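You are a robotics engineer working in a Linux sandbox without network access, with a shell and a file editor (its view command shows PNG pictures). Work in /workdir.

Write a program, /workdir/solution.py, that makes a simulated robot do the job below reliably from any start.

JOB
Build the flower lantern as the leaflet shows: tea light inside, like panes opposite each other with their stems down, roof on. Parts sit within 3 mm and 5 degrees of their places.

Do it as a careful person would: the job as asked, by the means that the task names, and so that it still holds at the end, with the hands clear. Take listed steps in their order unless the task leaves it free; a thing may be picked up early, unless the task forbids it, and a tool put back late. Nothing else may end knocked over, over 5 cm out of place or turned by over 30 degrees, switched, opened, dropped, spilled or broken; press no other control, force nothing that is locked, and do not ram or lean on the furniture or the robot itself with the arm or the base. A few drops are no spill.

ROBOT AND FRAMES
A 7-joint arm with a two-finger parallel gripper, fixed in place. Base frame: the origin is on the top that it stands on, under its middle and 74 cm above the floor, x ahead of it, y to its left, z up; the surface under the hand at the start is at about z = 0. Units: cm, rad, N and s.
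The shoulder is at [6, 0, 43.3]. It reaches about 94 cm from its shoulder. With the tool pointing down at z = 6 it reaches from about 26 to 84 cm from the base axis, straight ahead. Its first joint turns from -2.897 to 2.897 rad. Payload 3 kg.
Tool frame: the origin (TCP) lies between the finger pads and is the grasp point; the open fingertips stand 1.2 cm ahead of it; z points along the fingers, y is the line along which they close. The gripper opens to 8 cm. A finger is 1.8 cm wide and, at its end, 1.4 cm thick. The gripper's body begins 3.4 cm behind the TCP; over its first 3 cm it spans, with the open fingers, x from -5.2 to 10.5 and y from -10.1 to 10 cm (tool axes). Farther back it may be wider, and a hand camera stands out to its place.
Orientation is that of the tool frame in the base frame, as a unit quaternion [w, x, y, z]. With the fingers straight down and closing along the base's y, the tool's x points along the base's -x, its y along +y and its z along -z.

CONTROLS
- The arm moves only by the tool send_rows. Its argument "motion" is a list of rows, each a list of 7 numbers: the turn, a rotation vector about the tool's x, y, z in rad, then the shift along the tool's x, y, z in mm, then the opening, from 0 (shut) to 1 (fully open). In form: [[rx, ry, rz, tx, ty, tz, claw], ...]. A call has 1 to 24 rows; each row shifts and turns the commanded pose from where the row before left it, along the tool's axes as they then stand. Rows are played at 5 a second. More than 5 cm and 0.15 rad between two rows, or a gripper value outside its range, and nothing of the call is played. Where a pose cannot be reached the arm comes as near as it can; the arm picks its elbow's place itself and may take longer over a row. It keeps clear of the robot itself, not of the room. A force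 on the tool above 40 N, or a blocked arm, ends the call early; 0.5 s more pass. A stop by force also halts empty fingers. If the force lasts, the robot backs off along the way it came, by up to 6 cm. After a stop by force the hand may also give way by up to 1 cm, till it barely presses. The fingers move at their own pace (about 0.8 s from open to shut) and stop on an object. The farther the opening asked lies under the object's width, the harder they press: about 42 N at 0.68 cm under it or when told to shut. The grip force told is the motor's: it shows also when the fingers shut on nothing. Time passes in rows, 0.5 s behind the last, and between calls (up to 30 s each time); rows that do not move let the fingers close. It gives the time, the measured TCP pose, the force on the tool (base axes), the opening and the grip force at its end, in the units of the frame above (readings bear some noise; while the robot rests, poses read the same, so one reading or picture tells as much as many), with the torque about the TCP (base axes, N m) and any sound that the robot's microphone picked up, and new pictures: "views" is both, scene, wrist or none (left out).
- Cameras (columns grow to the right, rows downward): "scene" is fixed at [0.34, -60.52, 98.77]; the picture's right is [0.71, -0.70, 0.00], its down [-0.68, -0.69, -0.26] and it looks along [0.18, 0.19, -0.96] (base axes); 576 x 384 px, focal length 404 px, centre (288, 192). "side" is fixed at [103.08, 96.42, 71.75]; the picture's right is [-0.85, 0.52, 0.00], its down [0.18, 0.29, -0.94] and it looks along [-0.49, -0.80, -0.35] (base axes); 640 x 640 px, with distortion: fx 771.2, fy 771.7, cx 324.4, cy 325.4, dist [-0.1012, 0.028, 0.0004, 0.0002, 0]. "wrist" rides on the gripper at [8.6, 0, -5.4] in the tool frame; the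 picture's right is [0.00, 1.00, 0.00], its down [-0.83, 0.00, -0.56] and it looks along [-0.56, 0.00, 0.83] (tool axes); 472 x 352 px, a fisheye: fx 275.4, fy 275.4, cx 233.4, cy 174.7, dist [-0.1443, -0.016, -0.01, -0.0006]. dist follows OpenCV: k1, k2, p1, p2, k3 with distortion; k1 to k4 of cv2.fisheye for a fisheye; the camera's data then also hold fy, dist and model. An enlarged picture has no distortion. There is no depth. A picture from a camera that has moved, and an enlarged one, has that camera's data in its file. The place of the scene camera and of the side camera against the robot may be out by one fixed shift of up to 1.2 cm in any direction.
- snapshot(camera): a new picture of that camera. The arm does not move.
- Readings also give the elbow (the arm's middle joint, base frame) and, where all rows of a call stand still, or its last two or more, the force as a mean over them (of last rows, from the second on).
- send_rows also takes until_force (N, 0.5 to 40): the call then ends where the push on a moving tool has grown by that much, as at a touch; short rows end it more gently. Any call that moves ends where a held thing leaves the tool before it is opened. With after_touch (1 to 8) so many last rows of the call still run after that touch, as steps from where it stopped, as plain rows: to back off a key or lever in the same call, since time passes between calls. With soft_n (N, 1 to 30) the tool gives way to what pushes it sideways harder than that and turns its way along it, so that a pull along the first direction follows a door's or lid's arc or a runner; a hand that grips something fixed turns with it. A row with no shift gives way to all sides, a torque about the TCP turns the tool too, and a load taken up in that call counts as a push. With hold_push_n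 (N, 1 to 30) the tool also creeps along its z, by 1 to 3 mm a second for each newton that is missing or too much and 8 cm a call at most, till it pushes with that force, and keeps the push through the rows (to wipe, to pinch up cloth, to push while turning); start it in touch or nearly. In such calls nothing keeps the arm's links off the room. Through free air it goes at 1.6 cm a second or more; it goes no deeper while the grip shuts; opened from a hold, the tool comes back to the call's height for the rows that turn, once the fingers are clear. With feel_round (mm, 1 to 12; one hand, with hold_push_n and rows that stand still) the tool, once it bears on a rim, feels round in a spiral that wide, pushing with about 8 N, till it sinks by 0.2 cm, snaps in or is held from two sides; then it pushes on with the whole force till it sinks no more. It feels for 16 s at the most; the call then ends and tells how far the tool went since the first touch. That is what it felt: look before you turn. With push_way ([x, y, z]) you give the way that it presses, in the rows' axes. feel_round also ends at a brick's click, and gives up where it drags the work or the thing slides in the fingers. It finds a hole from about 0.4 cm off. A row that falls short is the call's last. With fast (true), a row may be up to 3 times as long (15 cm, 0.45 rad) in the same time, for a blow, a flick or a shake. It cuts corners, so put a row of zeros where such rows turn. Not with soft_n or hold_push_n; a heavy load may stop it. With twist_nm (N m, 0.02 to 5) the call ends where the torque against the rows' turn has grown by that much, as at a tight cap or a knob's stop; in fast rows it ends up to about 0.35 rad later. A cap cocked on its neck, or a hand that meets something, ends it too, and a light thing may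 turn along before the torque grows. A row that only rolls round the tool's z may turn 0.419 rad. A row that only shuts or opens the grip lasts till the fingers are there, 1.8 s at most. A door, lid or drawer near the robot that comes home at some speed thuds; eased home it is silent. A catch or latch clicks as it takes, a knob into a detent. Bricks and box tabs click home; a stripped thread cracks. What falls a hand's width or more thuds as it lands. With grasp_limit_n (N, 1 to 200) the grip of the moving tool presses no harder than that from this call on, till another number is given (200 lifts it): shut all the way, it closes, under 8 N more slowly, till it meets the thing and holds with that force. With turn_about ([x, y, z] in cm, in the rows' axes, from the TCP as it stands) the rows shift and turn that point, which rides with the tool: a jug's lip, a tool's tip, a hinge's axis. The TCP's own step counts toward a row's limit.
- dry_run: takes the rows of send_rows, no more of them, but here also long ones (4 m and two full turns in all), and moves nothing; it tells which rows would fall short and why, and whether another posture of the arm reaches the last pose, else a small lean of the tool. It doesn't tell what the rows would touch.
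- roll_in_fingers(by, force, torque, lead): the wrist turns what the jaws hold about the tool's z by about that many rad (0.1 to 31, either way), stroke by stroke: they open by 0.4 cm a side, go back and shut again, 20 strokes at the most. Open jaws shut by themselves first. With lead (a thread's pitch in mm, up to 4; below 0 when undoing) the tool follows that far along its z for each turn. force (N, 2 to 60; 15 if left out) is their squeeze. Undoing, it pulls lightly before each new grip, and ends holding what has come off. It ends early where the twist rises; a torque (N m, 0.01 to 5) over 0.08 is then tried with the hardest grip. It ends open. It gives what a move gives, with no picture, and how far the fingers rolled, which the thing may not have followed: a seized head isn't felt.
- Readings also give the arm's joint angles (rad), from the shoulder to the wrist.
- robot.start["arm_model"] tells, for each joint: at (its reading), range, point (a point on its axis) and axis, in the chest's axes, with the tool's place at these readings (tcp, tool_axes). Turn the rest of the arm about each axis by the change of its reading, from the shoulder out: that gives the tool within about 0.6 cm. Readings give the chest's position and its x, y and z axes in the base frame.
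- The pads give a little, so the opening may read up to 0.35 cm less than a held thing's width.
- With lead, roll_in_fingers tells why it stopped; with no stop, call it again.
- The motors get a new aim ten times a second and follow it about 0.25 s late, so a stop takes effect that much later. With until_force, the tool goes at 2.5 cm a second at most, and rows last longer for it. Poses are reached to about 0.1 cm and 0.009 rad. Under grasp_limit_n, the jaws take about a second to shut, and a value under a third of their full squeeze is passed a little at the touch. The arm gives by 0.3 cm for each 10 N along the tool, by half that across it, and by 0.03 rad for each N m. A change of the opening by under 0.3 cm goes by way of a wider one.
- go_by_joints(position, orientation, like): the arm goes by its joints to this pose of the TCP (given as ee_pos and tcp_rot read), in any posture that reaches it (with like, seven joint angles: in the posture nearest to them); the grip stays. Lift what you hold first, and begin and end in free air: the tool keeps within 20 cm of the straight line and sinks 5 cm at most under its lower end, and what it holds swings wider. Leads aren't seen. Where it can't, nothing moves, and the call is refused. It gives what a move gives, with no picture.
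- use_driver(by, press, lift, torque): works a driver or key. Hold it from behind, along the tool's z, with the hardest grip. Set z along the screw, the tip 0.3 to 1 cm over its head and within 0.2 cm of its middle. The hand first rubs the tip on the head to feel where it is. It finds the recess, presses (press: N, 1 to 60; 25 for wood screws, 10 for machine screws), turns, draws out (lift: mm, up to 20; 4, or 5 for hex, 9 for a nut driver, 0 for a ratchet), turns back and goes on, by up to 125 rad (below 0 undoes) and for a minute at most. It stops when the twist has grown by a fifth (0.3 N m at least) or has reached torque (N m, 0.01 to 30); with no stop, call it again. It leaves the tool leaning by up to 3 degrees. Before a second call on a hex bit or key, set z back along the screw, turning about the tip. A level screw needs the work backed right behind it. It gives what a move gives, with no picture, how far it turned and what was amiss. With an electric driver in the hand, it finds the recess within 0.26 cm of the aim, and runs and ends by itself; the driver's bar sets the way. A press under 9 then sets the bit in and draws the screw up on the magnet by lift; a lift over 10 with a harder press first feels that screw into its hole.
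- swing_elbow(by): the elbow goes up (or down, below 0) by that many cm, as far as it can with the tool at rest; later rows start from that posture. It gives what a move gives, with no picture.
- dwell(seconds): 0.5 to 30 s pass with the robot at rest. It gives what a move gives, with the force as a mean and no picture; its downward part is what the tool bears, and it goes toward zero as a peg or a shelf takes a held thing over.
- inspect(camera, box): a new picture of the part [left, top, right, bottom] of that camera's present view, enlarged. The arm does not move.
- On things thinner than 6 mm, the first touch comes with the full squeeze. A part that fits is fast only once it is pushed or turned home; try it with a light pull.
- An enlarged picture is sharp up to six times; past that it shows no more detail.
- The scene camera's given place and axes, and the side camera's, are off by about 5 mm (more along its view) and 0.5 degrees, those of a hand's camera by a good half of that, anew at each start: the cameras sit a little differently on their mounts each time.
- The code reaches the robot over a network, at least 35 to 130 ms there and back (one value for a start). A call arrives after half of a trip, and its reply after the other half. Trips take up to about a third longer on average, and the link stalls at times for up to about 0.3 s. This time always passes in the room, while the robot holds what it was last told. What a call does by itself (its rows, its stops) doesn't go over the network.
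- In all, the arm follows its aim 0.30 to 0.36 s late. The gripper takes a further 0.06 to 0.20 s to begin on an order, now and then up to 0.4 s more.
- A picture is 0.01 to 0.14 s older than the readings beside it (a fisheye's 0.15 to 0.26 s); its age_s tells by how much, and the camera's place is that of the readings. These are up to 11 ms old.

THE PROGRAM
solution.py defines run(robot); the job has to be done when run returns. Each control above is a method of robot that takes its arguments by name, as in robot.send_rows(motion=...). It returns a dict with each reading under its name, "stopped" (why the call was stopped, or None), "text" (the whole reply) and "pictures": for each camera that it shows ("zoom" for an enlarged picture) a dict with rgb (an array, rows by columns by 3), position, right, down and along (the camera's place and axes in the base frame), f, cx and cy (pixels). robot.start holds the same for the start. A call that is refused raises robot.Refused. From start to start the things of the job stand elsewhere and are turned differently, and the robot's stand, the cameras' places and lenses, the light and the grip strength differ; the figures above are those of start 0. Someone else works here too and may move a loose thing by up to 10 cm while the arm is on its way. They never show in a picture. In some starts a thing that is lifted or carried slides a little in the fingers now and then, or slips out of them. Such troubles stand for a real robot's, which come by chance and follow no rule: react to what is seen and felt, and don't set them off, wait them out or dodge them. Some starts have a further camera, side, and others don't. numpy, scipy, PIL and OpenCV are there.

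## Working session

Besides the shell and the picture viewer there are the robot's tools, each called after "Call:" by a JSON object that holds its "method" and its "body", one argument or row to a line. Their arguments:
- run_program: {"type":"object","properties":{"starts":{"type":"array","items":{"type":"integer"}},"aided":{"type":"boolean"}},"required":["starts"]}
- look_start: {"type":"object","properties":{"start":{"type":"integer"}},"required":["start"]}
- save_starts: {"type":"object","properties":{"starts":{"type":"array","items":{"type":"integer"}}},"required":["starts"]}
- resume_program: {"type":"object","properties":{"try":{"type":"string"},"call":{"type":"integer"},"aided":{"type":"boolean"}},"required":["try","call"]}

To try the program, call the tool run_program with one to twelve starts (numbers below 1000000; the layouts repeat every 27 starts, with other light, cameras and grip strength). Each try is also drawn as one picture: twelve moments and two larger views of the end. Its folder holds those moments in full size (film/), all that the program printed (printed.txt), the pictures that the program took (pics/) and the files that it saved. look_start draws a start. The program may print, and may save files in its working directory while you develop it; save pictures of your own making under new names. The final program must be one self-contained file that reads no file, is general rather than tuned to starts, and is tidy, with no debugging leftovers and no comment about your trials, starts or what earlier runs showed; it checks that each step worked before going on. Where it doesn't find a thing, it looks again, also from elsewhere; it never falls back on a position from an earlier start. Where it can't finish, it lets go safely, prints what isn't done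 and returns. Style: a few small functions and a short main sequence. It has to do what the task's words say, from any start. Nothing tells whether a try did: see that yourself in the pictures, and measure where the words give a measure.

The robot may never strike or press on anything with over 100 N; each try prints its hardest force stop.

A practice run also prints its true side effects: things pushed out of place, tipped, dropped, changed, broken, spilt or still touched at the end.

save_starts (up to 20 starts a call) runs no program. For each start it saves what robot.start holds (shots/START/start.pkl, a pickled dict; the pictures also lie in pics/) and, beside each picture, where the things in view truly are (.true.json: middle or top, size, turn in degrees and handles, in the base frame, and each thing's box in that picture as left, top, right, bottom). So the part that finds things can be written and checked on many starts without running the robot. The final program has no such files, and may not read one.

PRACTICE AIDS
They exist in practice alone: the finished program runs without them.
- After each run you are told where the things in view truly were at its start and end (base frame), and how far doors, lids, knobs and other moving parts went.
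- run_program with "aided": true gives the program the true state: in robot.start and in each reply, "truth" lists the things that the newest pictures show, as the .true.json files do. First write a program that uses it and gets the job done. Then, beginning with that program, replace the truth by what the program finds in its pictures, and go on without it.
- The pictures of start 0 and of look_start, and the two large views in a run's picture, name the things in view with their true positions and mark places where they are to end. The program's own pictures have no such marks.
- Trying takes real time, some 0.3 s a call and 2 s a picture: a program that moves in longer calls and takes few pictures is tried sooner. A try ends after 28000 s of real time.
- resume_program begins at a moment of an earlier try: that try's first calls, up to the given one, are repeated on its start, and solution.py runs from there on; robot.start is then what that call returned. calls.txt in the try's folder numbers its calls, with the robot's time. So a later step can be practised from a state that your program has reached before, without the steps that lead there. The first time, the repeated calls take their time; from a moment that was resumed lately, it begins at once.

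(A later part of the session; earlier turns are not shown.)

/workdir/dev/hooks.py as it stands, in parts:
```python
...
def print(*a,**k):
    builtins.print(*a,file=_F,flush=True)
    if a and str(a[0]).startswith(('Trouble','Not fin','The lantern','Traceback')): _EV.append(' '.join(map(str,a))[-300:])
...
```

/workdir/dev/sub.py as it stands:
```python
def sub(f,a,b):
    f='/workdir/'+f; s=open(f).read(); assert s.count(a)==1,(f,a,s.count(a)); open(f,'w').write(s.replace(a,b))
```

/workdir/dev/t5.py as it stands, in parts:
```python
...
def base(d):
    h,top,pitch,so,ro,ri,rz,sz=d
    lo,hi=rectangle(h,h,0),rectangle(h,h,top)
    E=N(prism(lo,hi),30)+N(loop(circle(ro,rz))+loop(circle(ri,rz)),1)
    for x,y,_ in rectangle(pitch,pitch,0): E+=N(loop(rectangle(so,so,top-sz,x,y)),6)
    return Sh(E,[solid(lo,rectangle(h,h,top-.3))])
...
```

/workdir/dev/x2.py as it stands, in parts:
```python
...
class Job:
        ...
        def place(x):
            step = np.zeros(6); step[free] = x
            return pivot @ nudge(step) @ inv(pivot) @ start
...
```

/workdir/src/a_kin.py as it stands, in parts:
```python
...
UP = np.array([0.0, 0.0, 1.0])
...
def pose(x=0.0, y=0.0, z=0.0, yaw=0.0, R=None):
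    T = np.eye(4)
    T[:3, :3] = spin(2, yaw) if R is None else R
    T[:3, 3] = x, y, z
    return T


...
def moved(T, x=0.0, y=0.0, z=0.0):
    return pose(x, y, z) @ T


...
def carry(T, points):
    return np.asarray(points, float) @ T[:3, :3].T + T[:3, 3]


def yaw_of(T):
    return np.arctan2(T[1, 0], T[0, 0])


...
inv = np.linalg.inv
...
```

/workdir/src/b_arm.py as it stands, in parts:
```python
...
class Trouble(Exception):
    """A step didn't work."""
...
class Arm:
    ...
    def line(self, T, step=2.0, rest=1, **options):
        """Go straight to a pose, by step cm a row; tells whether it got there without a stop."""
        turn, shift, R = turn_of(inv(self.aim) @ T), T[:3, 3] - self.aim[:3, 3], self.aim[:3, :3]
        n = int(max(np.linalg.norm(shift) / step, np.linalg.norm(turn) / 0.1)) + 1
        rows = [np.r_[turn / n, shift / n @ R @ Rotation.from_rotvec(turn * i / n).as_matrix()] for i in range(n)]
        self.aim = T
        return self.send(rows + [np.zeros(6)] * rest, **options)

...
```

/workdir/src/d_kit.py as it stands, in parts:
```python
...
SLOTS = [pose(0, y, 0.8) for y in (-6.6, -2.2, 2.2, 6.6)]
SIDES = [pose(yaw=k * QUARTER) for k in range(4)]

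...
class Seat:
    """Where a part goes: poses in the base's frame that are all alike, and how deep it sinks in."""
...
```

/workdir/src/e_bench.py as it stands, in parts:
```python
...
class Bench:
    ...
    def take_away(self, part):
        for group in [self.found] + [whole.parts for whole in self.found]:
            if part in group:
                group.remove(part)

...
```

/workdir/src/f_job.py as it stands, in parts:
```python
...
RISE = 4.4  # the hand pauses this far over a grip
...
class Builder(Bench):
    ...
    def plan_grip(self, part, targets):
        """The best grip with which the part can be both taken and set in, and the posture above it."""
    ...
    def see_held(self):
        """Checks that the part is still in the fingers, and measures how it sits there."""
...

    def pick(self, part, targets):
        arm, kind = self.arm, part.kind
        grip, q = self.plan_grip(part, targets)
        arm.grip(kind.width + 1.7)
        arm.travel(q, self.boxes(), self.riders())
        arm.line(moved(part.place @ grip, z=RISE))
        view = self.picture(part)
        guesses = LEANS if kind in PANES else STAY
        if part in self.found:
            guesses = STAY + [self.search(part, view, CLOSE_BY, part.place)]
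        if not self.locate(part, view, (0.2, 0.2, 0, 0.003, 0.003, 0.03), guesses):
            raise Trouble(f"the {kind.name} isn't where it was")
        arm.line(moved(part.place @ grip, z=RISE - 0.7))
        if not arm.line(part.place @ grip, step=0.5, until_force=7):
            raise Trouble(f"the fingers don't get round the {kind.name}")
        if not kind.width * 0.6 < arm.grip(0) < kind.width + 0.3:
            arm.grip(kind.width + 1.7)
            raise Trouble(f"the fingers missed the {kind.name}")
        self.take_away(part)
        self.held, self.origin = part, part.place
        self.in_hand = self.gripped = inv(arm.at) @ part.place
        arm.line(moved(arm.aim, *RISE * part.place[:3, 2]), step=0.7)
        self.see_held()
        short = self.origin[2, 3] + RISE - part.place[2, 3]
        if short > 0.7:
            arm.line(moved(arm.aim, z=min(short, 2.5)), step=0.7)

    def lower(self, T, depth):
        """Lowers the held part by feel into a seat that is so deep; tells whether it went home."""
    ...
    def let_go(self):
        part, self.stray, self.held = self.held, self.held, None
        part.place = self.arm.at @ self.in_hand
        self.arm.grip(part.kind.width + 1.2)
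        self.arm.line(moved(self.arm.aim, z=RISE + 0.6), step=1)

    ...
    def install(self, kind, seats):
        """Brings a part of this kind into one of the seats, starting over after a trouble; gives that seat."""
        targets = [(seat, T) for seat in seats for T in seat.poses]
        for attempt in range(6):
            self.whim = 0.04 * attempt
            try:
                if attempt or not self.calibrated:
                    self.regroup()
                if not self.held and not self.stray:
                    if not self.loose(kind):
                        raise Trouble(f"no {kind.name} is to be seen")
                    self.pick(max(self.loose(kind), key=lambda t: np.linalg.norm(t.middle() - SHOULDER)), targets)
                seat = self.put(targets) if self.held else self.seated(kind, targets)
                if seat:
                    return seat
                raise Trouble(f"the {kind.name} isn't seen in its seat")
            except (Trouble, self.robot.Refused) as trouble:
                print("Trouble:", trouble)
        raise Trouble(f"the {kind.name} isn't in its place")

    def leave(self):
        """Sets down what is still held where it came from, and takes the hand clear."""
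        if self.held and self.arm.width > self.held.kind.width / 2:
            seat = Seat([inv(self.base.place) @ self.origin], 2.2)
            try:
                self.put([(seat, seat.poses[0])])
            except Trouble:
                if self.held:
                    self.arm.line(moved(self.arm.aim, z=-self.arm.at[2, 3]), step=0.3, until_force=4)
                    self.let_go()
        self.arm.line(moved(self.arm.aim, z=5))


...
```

```bash
cd /workdir && cat src/e_bench.py; cat dev/mk.sh dev/mkdrop.sh dev/hooks.py dev/spy.py dev/sub.py
```

```text
# ---------------------------------------------------------------- seeing what is where

CROWDED = (pose(z=13.5), (200, 200, 13.5))  # the space in which things may stand
LOW = (pose(z=7), (200, 200, 7))  # and that in which small ones may
FLAT = (0.4, 0.4, 0, 0, 0, 0.04)  # how far a fit may shift and turn a thing, along and about its x, y and z
ROUGH = (0.4, 0.4, 0.4, 0, 0, 0.04)
TILTED = (0.2, 0.2, 0, 0.015, 0.015, 0.03)
SNUG = (0.15, 0.15, 0.08, 0.01, 0.01, 0.03)
STAY = [np.eye(4)]
LEANS = [pose(y=0.045 * k, R=spin(0, 0.035 * k)) for k in (0, -1, 1, -2, 2, -3, 3)]  # of a pane in its slot
NEARBY = np.array([pose(x, y, 0, yaw) for x in np.linspace(-3, 3, 21) for y in np.linspace(-3, 3, 21)
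                   for yaw in np.linspace(-0.16, 0.16, 9)])
CLOSE_BY = np.array([pose(x, y, 0, yaw) for x in np.linspace(-1.2, 1.2, 31) for y in np.linspace(-1.2, 1.2, 31)
                     for yaw in np.linspace(-0.04, 0.04, 5)])
TOUR = [(0, 42), (0, 60), (0.55, 52), (-0.55, 52), (0.9, 36), (-0.9, 36), (1.2, 55), (-1.2, 55),
        (0.25, 34), (-0.25, 34), (1.8, 42), (-1.8, 42)]  # where to look from: bearing and distance from the shoulder


def azimuth(point):
    return np.arctan2(point[1], point[0] - SHOULDER[0])


def lookout(angle, radius):
    return np.array([SHOULDER[0] + radius * np.cos(angle), radius * np.sin(angle), 0])


class Bench:
    """The things on the table as they were last seen, and the ways to look at them."""

    def __init__(self, robot):
        self.robot, self.arm, self.lens = robot, Arm(robot), robot.start["pictures"]["wrist"]
        self.mount = inv(self.arm.at) @ View(self.lens).camera
        self.base, self.leaflet = Thing(BASE), Thing(LEAFLET)
        self.holder = Thing(HOLDER, parts=[Thing(POST, hole) for hole in HOLES])
        self.rack = Thing(RACK, parts=[Thing(FERN, slot) for slot in SLOTS])
        self.missing = [self.leaflet, self.base, self.rack, self.holder, Thing(ROOF), Thing(LIGHT)]
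        self.found, self.bearing = [], azimuth(self.arm.at[:, 3])
        self.held, self.in_hand = None, None
        self.stray = None  # a part that left the fingers and hasn't been seen since

    def things(self):
        return [thing for whole in self.found for thing in whole.family()]

    def loose(self, *kinds):
        return [t for t in self.things() if t.kind in kinds and t not in self.base.parts]

    def take_away(self, part):
        for group in [self.found] + [whole.parts for whole in self.found]:
            if part in group:
                group.remove(part)

    def boxes(self, skip=None):
        return [box for t in self.things() if t is not skip for box in t.boxes()]

    def riders(self):
        """Spheres round the fingers and what they hold."""
        if self.held is None:
            return finger_balls(self.arm.opening)
        spheres = self.held.kind.spheres()
        spheres[:, :3] = carry(self.in_hand, spheres[:, :3])
        return np.vstack([finger_balls(self.arm.width), spheres])

    def hiders(self, thing):
        """The shapes that may stand between the camera and a thing."""
        shapes = [(t.kind.shape, t.place) for t in self.things() if t not in thing.family()]
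        if self.held not in (None, thing):
            shapes.append((self.held.kind.shape, self.arm.at @ self.in_hand))
        return shapes + [(hand_shape(self.arm.width), self.arm.at)]

    def view_from(self, point, distance, yaws, leans=(0, 0.3, -0.3), boxes=None):
        """Brings the hand's camera to a distance from a point, with the handiest of these yaws and leans."""
        boxes, riders, options = boxes or self.boxes(), self.riders(), []
        for yaw in yaws:
            for lean in leans:
                T = hand_down(0, 0, 0, yaw, lean)
                T[:3, 3] = point - carry(T @ self.mount, [0, -0.1 * distance, distance])
                if hand_gap(T, boxes, riders) > 2:
                    score, q = best_posture([T], boxes, riders, self.arm.q)
                    beyond = max(hand_outreach(T) - max(ROOM, np.hypot(*point[:2]) + 10), 0)
                    options.append((score - 0.1 * abs(lean - leans[0]) - 0.03 * beyond, q))
        score, q = max(options, key=lambda o: o[0], default=(-np.inf, None))
        if score == -np.inf:
            if distance > 55:
                raise Trouble("there is no place to look from")
            return self.view_from(point, distance + 6, yaws, leans, boxes)
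        self.arm.travel(q, boxes, riders)
        self.arm.rest()

    def picture(self, *things):
        """A new picture of the hand's camera, enlarged on the things if they are small in it."""
        wide = View(self.lens, self.arm.at @ self.mount)
        surroundings = [t.middle() + circle(5.5, 0, 12) @ wide.camera[:3, :3].T for t in things]
        pixels = wide.project(np.vstack([np.zeros((0, 3))] + surroundings + [t.outline() for t in things]))
        pixels = pixels[wide.shows(pixels, -50)]
        if len(pixels) and np.ptp(pixels, axis=0).max() < 320:
            box = np.r_[np.clip(pixels.min(0) - 14, 0, wide.size - 60), np.clip(pixels.max(0) + 14, 60, wide.size)]
            reply = self.robot.inspect(camera="wrist", box=box.astype(int).tolist())
            return View(reply["pictures"]["zoom"], wide.camera)
        return View(self.robot.snapshot(camera="wrist")["pictures"]["wrist"], wide.camera)

    def search(self, thing, view, moves, pivot):
        """Of many moves about a pivot, the one after which a thing's edges show best in a picture."""
        edges = edges_in_sight(view, thing.shapes(), self.hiders(thing))
        return moves[clearest(view, *edges, pivot @ moves @ inv(pivot))]

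    def locate(self, thing, view, spread, guesses=STAY, pivot=None, reaches=(12, 8, 5, 3, 2, 2)):
        """Fits a thing's edges to a picture, from each guessed move about the pivot.

        The first guess is favoured. If the thing is plainly there, moves it to where it is seen and gives the share
        of its edges that show, else 0."""
        hiders, pivot = self.hiders(thing), thing.place if pivot is None else pivot
        free = np.eye(6)[np.flatnonzero(spread)]

        def fit_from(guess):
            first = pivot @ guess @ inv(pivot)

            def move(x):
                return pivot @ guess @ nudge(x @ free) @ inv(pivot @ guess)

            edges = edges_in_sight(view, [(shape, first @ T) for shape, T in thing.shapes()], hiders)
            x, share = fit([(view, *edges, move)], free @ spread, reaches)
            return share, move(x) @ first

        fits = [fit_from(guess) for guess in guesses]
        share, move = max(fits, key=lambda f: f[0] + 0.06 * (f is fits[0] and f[0] >= thing.kind.plain))
        thing.share = share  # DEV
        if share < thing.kind.plain:
            return 0.0
        thing.move(move)
        return share

    def in_view(self, thing, view):
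        return in_sight(view, thing.outline(), self.hiders(thing)).mean() > 0.65

    def colour_match(self, thing, view):
        """How well the picture shows a thing's colours where it is thought to be (0 to 1)."""
        hiders, match = thing.shapes() + self.hiders(thing), []
        for name, points in thing.kind.spots.items():
            points = carry(thing.place, points)
            points = points[in_sight(view, points, hiders)]
            match += [likeness(view.sample(view.tones, view.project(points)), name).mean()] if len(points) else []
        return min(match, default=0)

    def confirm(self, thing, rough, wide):
        """Whether a wide and an enlarged picture show a thing's colours and edges near this rough place."""
        before = thing.place
        turn = wrap(yaw_of(rough) - yaw_of(before), 2 * np.pi / thing.kind.turns)
        thing.move(pose(*rough[:3, 3], yaw_of(before) + turn) @ inv(before))
        if (self.in_view(thing, wide)
                and self.locate(thing, wide, ROUGH, [self.search(thing, wide, NEARBY, rough)], rough, (4, 3, 2, 2))
                and self.in_view(thing, wide) and self.colour_match(thing, wide) > thing.kind.vivid
                and self.locate(thing, self.picture(thing), ROUGH)):
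            thing.move(pose(z=-thing.place[2, 3]))
            return True
        thing.move(before @ inv(thing.place))
        return False

    def survey(self, sought):
        """Finds the things anew from high above, and looks from further places while a sought one is missing."""
        known = list(self.found)
        boxes = self.boxes() + [LOW] if self.leaflet in known else [CROWDED]
        self.found = [t for t in known if t is self.leaflet]
        self.missing = [t for t in known if t is not self.leaflet] + self.missing
        lookouts = [lookout(self.bearing + turn + self.arm.rng.uniform(-0.1, 0.1), radius) for turn, radius in TOUR]
        for spot in (p for p in lookouts if abs(azimuth(p)) < 2.1):
            self.view_from(spot, 50, azimuth(spot) + np.arange(-2, 3) * 0.6, (0.6,), boxes)
            wide, boxes = self.picture(), [CROWDED]
            if self.leaflet in self.found:
                self.confirm(self.leaflet, self.leaflet.place, wide)
            for thing in list(self.missing):
                last_place = [thing.place] * (thing in known)
                if any(self.confirm(thing, place, wide)
                       for place in chain(last_place, likely_places(wide, thing.kind, self.boxes() + MOUNT[2:]))):
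                    self.missing.remove(thing)
                    self.found.append(thing)
            if not set(sought) & set(self.missing):
                break
        if self.found:
            self.bearing = azimuth(np.mean([t.middle() for t in self.found], 0))
        for thing in set(sought) & set(self.missing) - {self.stray}:
            raise Trouble(f"the {thing.kind.name} isn't to be seen")

    def calibrate(self):
        """Measures how the camera sits on the hand, and the base's place, from three sides of the base."""
        base, shots, first = self.base, [], yaw_of(self.arm.at)

        def shift(x):
            return base.place @ pose(x[6], x[7], 0, x[8]) @ inv(base.place)

        for k in range(3):
            self.view_from(base.middle(), 26, first + k * 2.1 + np.array([0, 0.35, -0.35]), boxes=self.boxes() + [LOW])
            view = self.picture(base)
            shots.append((view, *edges_in_sight(view, base.shapes(), self.hiders(base)),
                          lambda x, camera=view.camera: camera @ inv(camera @ nudge(x[:6])) @ shift(x)))
        x, share = fit(shots, [0.3] * 3 + [0.006] * 3 + [0.3, 0.3, 0.03], (36, 30, 24, 18, 12, 8, 5, 3, 2, 2))
        if share < 0.7:
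            raise Trouble("the base isn't where it was")
        self.mount = self.mount @ nudge(x[:6])
        base.move(shift(x))

    def read_flower(self, pane, view):
        """Tells a fern pane from a daisy pane by the colours on its face; False if the picture leaves it open."""
        points = carry(pane.place, [(x, 0, z) for x in np.linspace(-2.6, 2.6, 14) for z in np.linspace(1, 9.6, 22)])
        points = points[in_sight(view, points, self.hiders(pane))]
        if len(points) < 60 or abs((inv(pane.place) @ view.camera)[1, 3]) < 4:
            return False
        tones = view.sample(view.tones, view.project(points))
        green, pink = likeness(tones, "green").mean(), likeness(tones, "pink").mean()
        pane.kind = FERN if green > pink else DAISY
        return max(green, pink) > 1.6 * min(green, pink)

    def read_grooves(self, post, view):
        """Turns a post's frame to its grooves, which show as notches in its top; False if they aren't plain."""
        patch, notches = rectangle(0.09, 0.12, POST_LENGTH, 0.68), []
        for side in SIDES:
            points = carry(post.place @ side, [patch + [0, y, 0] for y in (0, -0.56, 0.56)])
            if not in_sight(view, points.reshape(-1, 3), self.hiders(post)).all():
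                return False
            middle, *corners = view.sample(view.smooth, view.project(points))
            notches.append(min(np.linalg.norm(middle - corner.mean(0), axis=1).mean() for corner in corners))
        pairs = np.minimum(notches, np.roll(notches, -1))
        post.place = post.place @ SIDES[pairs.argmax()]
        return pairs.max() > 0.2 + 1.5 * np.roll(notches, -pairs.argmax())[2:].max()

    def take_stock(self, store):
        """Looks closely at the posts' holder or the panes' rack: what stands in it, and how it is turned."""
        kinds, stands = ((POST,), HOLES) if store is self.holder else (PANES, SLOTS)
        read = self.read_grooves if store is self.holder else self.read_flower
        yaws = np.pi / 6 * np.array([2, 3, 4, 8, 9, 10] + [0, 6] * (store is self.holder))
        yaws += yaw_of(store.place) + self.arm.rng.uniform(-0.15, 0.15)
        taken, unseen = sum(t.kind in kinds for t in self.base.parts + [self.held] if t), []
        for look in range(3 if taken < 4 else 0):
            self.view_from(store.middle() + 6 * UP, 28, yaws, boxes=self.boxes() + [LOW])
            view = self.picture(store)
            yaws = [y for y in yaws if abs(wrap(y - yaw_of(self.arm.at))) > 1] or yaws
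            if look == 0:
                if not self.locate(store, view, FLAT, STAY + [self.search(store, view, CLOSE_BY, store.place)]):
                    raise Trouble(f"the {store.kind.name} isn't where it was")
                store.parts = [Thing(kinds[0], store.place @ stand) for stand in stands]
                unseen = list(store.parts)
            for part in list(unseen):
                if self.locate(part, view, TILTED, LEANS if part.kind in PANES else STAY) and read(part, view):
                    unseen.remove(part)
            if len(unseen) <= taken:
                break
        store.parts = [part for part in store.parts if part not in unseen]
        if len(unseen) > taken + (self.stray is not None and self.stray.kind in kinds):
            raise Trouble(f"not all parts in the {store.kind.name} are plain to see")
cd /workdir; cat src/[a-g]_*.py dev/spy.py dev/hooks.py > solution.py; python3 -c "import solution"
cd /workdir; (cat src/[a-g]_*.py dev/spy.py dev/hooks.py; echo "DROPS=$1"; cat dev/drops.py) > solution.py; python3 -c "import solution"

import builtins
_F=open('log.txt','w'); _EV=[]
def print(*a,**k):
    builtins.print(*a,file=_F,flush=True)
    if a and str(a[0]).startswith(('Trouble','Not fin','The lantern','Traceback')): _EV.append(' '.join(map(str,a))[-300:])
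_NAMES={'base':'base','tea light':'light','post':'grooved','fern pane':'n pane','daisy pane':'y pane','roof':'roof','leaflet':'leaflet','post holder':'post holder','pane rack':'pane holder'}
import sys
def _err(self,thing):
    key=_NAMES.get(thing.kind.name,thing.kind.name[-4:]); key=' pane' if thing.kind in (FERN,DAISY) else key
    T=[t for t in (LOG[-1]['truth'] or LOG[-2]['truth'] or [] if len(LOG)>1 else []) if key in t['name'] and (key!=' pane' or 'holder' not in t['name'])]
    if not T: return ''
    t=min(T,key=lambda t:np.linalg.norm(thing.middle()-t['centre']))
    return f"ERR {(thing.middle()-t['centre']).round(2)} yaw {np.degrees(wrap(yaw_of(thing.place)-np.radians(t['yaw']),2*np.pi/thing.kind.turns)):.1f} tilt {t['tilt']}"
_locate=Bench.locate
def locate(self,thing,view,*a,**k):
    before=thing.place; ok=_locate(self,thing,view,*a,**k); D=inv(before)@thing.place
    print('LOC',sys._getframe(1).f_code.co_name,thing.kind.name,'ok' if ok else 'NO','%.2f'%thing.share,'pic',[i for i,e in enumerate(LOG) if e['pic'] is view.picture],'f%.0f'%view.f,thing.middle().round(1),'d',D[:3,3].round(2),turn_of(D).round(3),_err(self,thing))
    if LOG: LOG[-1].setdefault('fits',[]).append((thing.kind.name,before,thing.place,view.camera,self.arm.at))
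    return ok
import sys
Bench.locate=locate
def _wrap(cls,name,fmt):
    f=getattr(cls,name)
    def g(self,*a,**k):
        r=f(self,*a,**k); print(name.upper(),fmt(self,r,*a)); return r
    setattr(cls,name,g)
_wrap(Builder,'lower',lambda s,r,T,d:f"{r} {s.held.kind.name} {show(inv(T)@s.arm.at@s.in_hand)}")
_wrap(Builder,'plan_grip',lambda s,r,p,t:f"{p.kind.name} h {r[0][2,3]:.1f} lean {np.arcsin(r[0][2,0]):.2f} q {r[1].round(2)}")
_wrap(Bench,'read_flower',lambda s,r,p,v:f"{r} {p.kind.name} {p.middle().round(1)}")
_wrap(Bench,'calibrate',lambda s,r:f"{s.mount[:3,3]} {_err(s,s.base)}")
_wrap(Bench,"survey",lambda s,r,*a:f"missing {[t.kind.name for t in s.missing]}")
_wrap(Bench,'colour_match',lambda s,r,t,v:f'{t.kind.name} {r:.2f} {t.share:.2f} {_err(s,t)}')
_wrap(Bench,'read_grooves',lambda s,r,t,v:f'{r} {_err(s,t)}')
_run=run
def run(robot):
    try: _run(Spy(robot))
    except Exception: print(traceback.format_exc())
    finally: pickle.dump(LOG,open('log.pkl','wb'))
    builtins.print('\n'.join(_EV))



import pickle, time, traceback
np.set_printoptions(precision=3,suppress=True,linewidth=200)
LOG=[]
class Spy:
    def __init__(s,r): s.r=r; s.start=r.start; s.Refused=r.Refused; s.n=0; s.truth=r.start.get('truth'); s.last=r.start; s.fix()
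    def fix(s):
        if 'wrist' not in s.start.get('pictures',{}):
            a=s.r.snapshot(camera='wrist'); b=s.r.snapshot(camera='scene'); s.start=dict(s.start); s.start['pictures']={**a['pictures'],**b['pictures']}; s.start['truth']=b.get('truth')
    def __getattr__(s,name):
        f=getattr(s.r,name)
        def call(**kw):
            s.n+=1
            try: r=f(**kw)
            except s.Refused as e:
                print('  ',s.n,name,'REFUSED',e,np.round(kw.get('position',0),1),'from',np.round(s.last['joint angles'],2),'to',np.round(kw.get('like',0),2)); raise
            if r.get('truth'): s.truth=r['truth']
            for c,p in r.get('pictures',{}).items():
                LOG.append(dict(n=s.n,name=c,pic=p,ee=s.last['ee_pos'],rot=s.last['tcp_rot'],truth=r.get('truth'),kw=kw,width=s.last['width']))
            if name=='dry_run' and 'fall short' in r['text']: print('  ',s.n,'dry',r['text'][:150])
            if 'ee_pos' in r:
                s.last=r
                extra={k:v for k,v in r.items() if k not in ('text','truth','pictures','time_s','ee_pos','tcp_rot','contact_force','wrist_torque','width','grip_force','joint angles','elbow','chest position','chest axes','stopped') and 'allow' not in k and 'stopped in' not in k}
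                F=extra.pop('mean force',r['contact_force'])
                print('  ',s.n,name[:4],r['time_s'],r['ee_pos'],'F',np.round(F,1),'T',r['wrist_torque'],'w',r['width'],r['grip_force'],*(('q',np.array(r['joint angles']).round(2),'dq %.2f'%np.abs(np.array(kw['like'])-r['joint angles']).max()) if 'like' in kw else ()),(r['stopped'] or '')[:60],extra or '')
            return r
        return call
def tpose(t): return pose(*t['centre'][:2],t['foot_top_z'][0],np.radians(t['yaw']))
def show(T): return f"{T[:3,3].round(2)} yaw {np.degrees(yaw_of(T)):.1f} up {T[:2,2].round(3)}"
def sub(f,a,b):
    f='/workdir/'+f; s=open(f).read(); assert s.count(a)==1,(f,a,s.count(a)); open(f,'w').write(s.replace(a,b))
```

```bash
cd /workdir && cat dev/slides.py; python3 dev/slides.py runs/01[4-9]_* runs/020_* 2>&1 | tail -50
```

```text
import re,sys,numpy as np
n=0
for d in sys.argv[1:]:
    try: lines=open(d+'/log.txt').read().split('\n')
    except FileNotFoundError: continue
    n+=1; picks=[]; g=0
    for l in lines:
        if l.startswith('LOC pick') and ' ok ' in l: picks.append([l.split(' ok ')[0].split()[-1][:4]])
        m=re.match(r'LOC see_held .*? ok .*? d \[(.*?)\] \[(.*?)\]',l)
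        if m and picks: picks[-1].append(round(-float(m.group(1).split()[2]),1))
        if 'forced' in l and picks: picks[-1].append('forced')
        if 'left the tool' in l and picks and not l.startswith('Tr'): picks[-1].append('OUT')
        m=re.search(r' w 1\.[78]\d* ([\d.]+)',l)
        if m: g=float(m.group(1))
    ev=[(i,p[:5]) for i,p in enumerate(picks) if any(x=='OUT' or (x!='forced' and abs(x)>0.35) for x in p[1:])]
    if ev: print(d[5:],'grip',g,*[f"{i}:{p}" for i,p in ev])
print(n,'runs')
014_start10 grip 21.2 3:['post', 1.0, -0.0, 0.0] 5:['pane', -0.4, 0.6] 9:['roof', 0.1, 'OUT']
014_start4 grip 33.4 8:['pane', -0.3, 0.5]
015_start16 grip 29.7 6:['pane', 1.6, 0.9]
015_start20 grip 25.9 1:['post', 'OUT'] 5:['post', 2.1, 0.1, 0.1, 0.0]
017_start3001 grip 30.9 1:['ligh', -0.0, -0.5, -0.0, -0.0]
017_start5019 grip 31.0 6:['pane', 1.5, 0.0]
017_start6022 grip 42.1 5:['pane', 0.4, 0.0] 8:['pane', 0.3, -0.4]
017_start8025 grip 35.7 5:['pane', -0.3, 0.4]
018_start26012 grip 31.1 8:['pane', 1.5, 1.6]
019_start30001 grip 23.9 5:['post', 0.0, 0.0, 'forced', 1.0] 12:['roof', 0.0, 'OUT']
019_start31009 grip 41.2 5:['post', 0.0, -0.0, 'forced', 1.1] 7:['pane', 1.7, 'forced']
019_start32021 grip 33.2 5:['post', -0.0, -0.0, 'forced', 1.1]
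019_start33004 grip 25.7 5:['post', 1.3, 1.4, 'forced', 2.1]
019_start34016 grip 29.3 5:['post', 0.0, -0.0, 'forced', 1.1]
020_start41503 grip 32.4 5:['pane', 2.1, 'OUT'] 8:['pane', 2.1, 2.2, 2.2, -0.0]
020_start44510 grip 23.5 5:['pane', 1.5, 1.8]
020_start46512 grip 21.9 8:['pane', 'OUT']
51 runs
```

```bash
cd /workdir && cat dev/sum.py; cat dev/drops.py; ls runs | sed 's/_start.*//' | sort | uniq -c
```

```text
import sys,re,collections,numpy as np
good=collections.defaultdict(list); bad=collections.defaultdict(list); errs=collections.defaultdict(list)
for d in sys.argv[1:]:
    for l in open(d+'/log.txt'):
        m=re.match(r'LOC (\S+) (.*?) (ok|NO) (\S+) pic \[(\d*)\] f(\d+).*?ERR \[(.*?)\] yaw (\S+)',l)
        if not m: continue
        who,kind,ok,sh,pic,f,e,yaw=m.groups(); e=np.array(e.split(),float); sh=float(sh); kind=kind.replace('fern ','').replace('daisy ','')
        key=(who+('W' if f=='275' and who=='confirm' else ''),kind); lim=1.0 if who=='confirm' else 0.3
        right=np.linalg.norm(e)<(0.45 if who=="see_held" and kind=="pane" else lim) and (abs(float(yaw))<5 or who=="take_stock")
        (good if right else bad)[key].append(sh)
        if ok=='ok': errs[key].append(np.linalg.norm(e))
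        if ok=='ok' and not right and key[0]!='confirmW': print('FALSE+',d[5:],who,kind,sh,'pic',pic,e,yaw)
        if ok=='NO' and right: print('miss',d[5:],who,kind,sh,'pic',pic,'f',f)
for k in sorted(set(good)|set(bad)):
    g,b=np.sort(good[k]),np.sort(bad[k])
    print(*k,'good',len(g),g[:3],np.median(g) if len(g) else '','| bad',len(b),b[::-1][:3],'| maxerr %.2f'%max(errs[k] or [0]))


# forced slip-outs: (kind name ending, nth pick of it, moment)
_CNT={}
def _drop(self,why):
    print('Trouble forced drop',why,self.held.kind.name,self.arm.at[:3,3].round(1)); a=self.arm
    a.grip(a.width+0.8); a.grip(0)
_pick=Builder.pick
def pick(self,part,targets):
    k=part.kind.name[-4:]; self._key=None
    _pick(self,part,targets)
    _CNT[k]=_CNT.get(k,0)+1; self._key=(k,_CNT[k])
    if self._key+('lift',) in DROPS: _drop(self,'lift'); self.see_held()
Builder.pick=pick
_travel=Arm.travel
_put=Builder.put
def put(self,targets):
    if self._key and self._key+('carry',) in DROPS:
        self._key=None
        score,seat,T,q=self.plan_seat(self.in_hand,targets,self.arm.q)
        path=joint_path(self.arm.q,q,self.boxes(),self.riders(),self.arm.rng)
        vias=np.vstack([between(a,b,0.1) for a,b in zip([self.arm.q]+path,path)]); n=len(vias)*2//5
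        self.arm.travel(vias[n],self.boxes(),self.riders()); _drop(self,'carry'); self.see_held()
    return _put(self,targets)
Builder.put=put
_lower=Builder.lower
def lower(self,T,depth):
    if self._key and self._key+('seat',) in DROPS:
        self._key=None; self.arm.line(moved(T,z=depth-0.6)@inv(self.in_hand),step=0.2,until_force=4); _drop(self,'seat')
    return _lower(self,T,depth)
Builder.lower=lower
      1 003
      1 004
      1 005
      1 006
      1 007
      1 008
      1 009
      1 010
      6 011
      2 012
      3 013
      6 014
     12 015
     12 016
      6 017
     10 018
      5 019
     12 020
```

```bash
cd /workdir && rm -rf src_v20 && cp -r src src_v20 && python3 - <<'EOF'
import sys; sys.path.insert(0,'dev')
from sub import sub
sub('src/f_job.py','''    def pick(self, part, targets):
        arm, kind = self.arm, part.kind
        grip, q = self.plan_grip(part, targets)
''','''    def clasp(self, part, targets):
        """Goes over a part, measures it once more and shuts the fingers on it."""
        arm, kind = self.arm, part.kind
        grip, q = self.plan_grip(part, targets)
''')
sub('src/f_job.py','''        self.take_away(part)
        self.held, self.origin = part, part.place
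        self.in_hand = self.gripped = inv(arm.at) @ part.place
        arm.line(moved(arm.aim, *RISE * part.place[:3, 2]), step=0.7)
        self.see_held()
        short = self.origin[2, 3] + RISE - part.place[2, 3]
        if short > 0.7:
            arm.line(moved(arm.aim, z=min(short, 2.5)), step=0.7)
''','''
    def pick(self, part, targets):
        """Lifts a part; one that slides down in the fingers is set back rather than carried by its very end."""
        arm = self.arm
        self.clasp(part, targets)
        self.take_away(part)
        self.held, self.origin = part, pose(*carry(part.place, 1.2 * UP) - 1.2 * UP, yaw_of(part.place))
        self.in_hand = self.gripped = inv(arm.at) @ part.place
        arm.line(moved(arm.aim, *RISE * part.place[:3, 2]), step=0.7)
        self.see_held()
        if part.place[2, 3] < self.origin[2, 3] + RISE - 0.8:
            if self.lower(self.origin, STORE_DEPTH):
                self.let_go()
                raise Trouble(f"the {part.kind.name} slid in the fingers and was set back")
            arm.line(moved(self.origin, z=RISE) @ inv(self.in_hand), step=0.7)
            self.see_held()
''')
sub('src/f_job.py','Seat([inv(self.base.place) @ self.origin], 2.2)','Seat([inv(self.base.place) @ self.origin], STORE_DEPTH)')
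sub('src/d_kit.py','''SIDES = [pose(yaw''','''STORE_DEPTH = 2.2  # of those holes and slots, at most
SIDES = [pose(yaw''')
sub('src/f_job.py','for attempt in range(6):\n            self.whim = 0.04 * attempt','for attempt in range(8):\n            self.whim = 0.03 * attempt')
EOF
sh dev/mk.sh; python3 -c "
for l in (6,8,9,15,21,22): print(l, 54000+l, (54000+l)%27)"
```

```text
6 54006 6
8 54008 8
9 54009 9
15 54015 15
21 54021 21
22 54022 22
```

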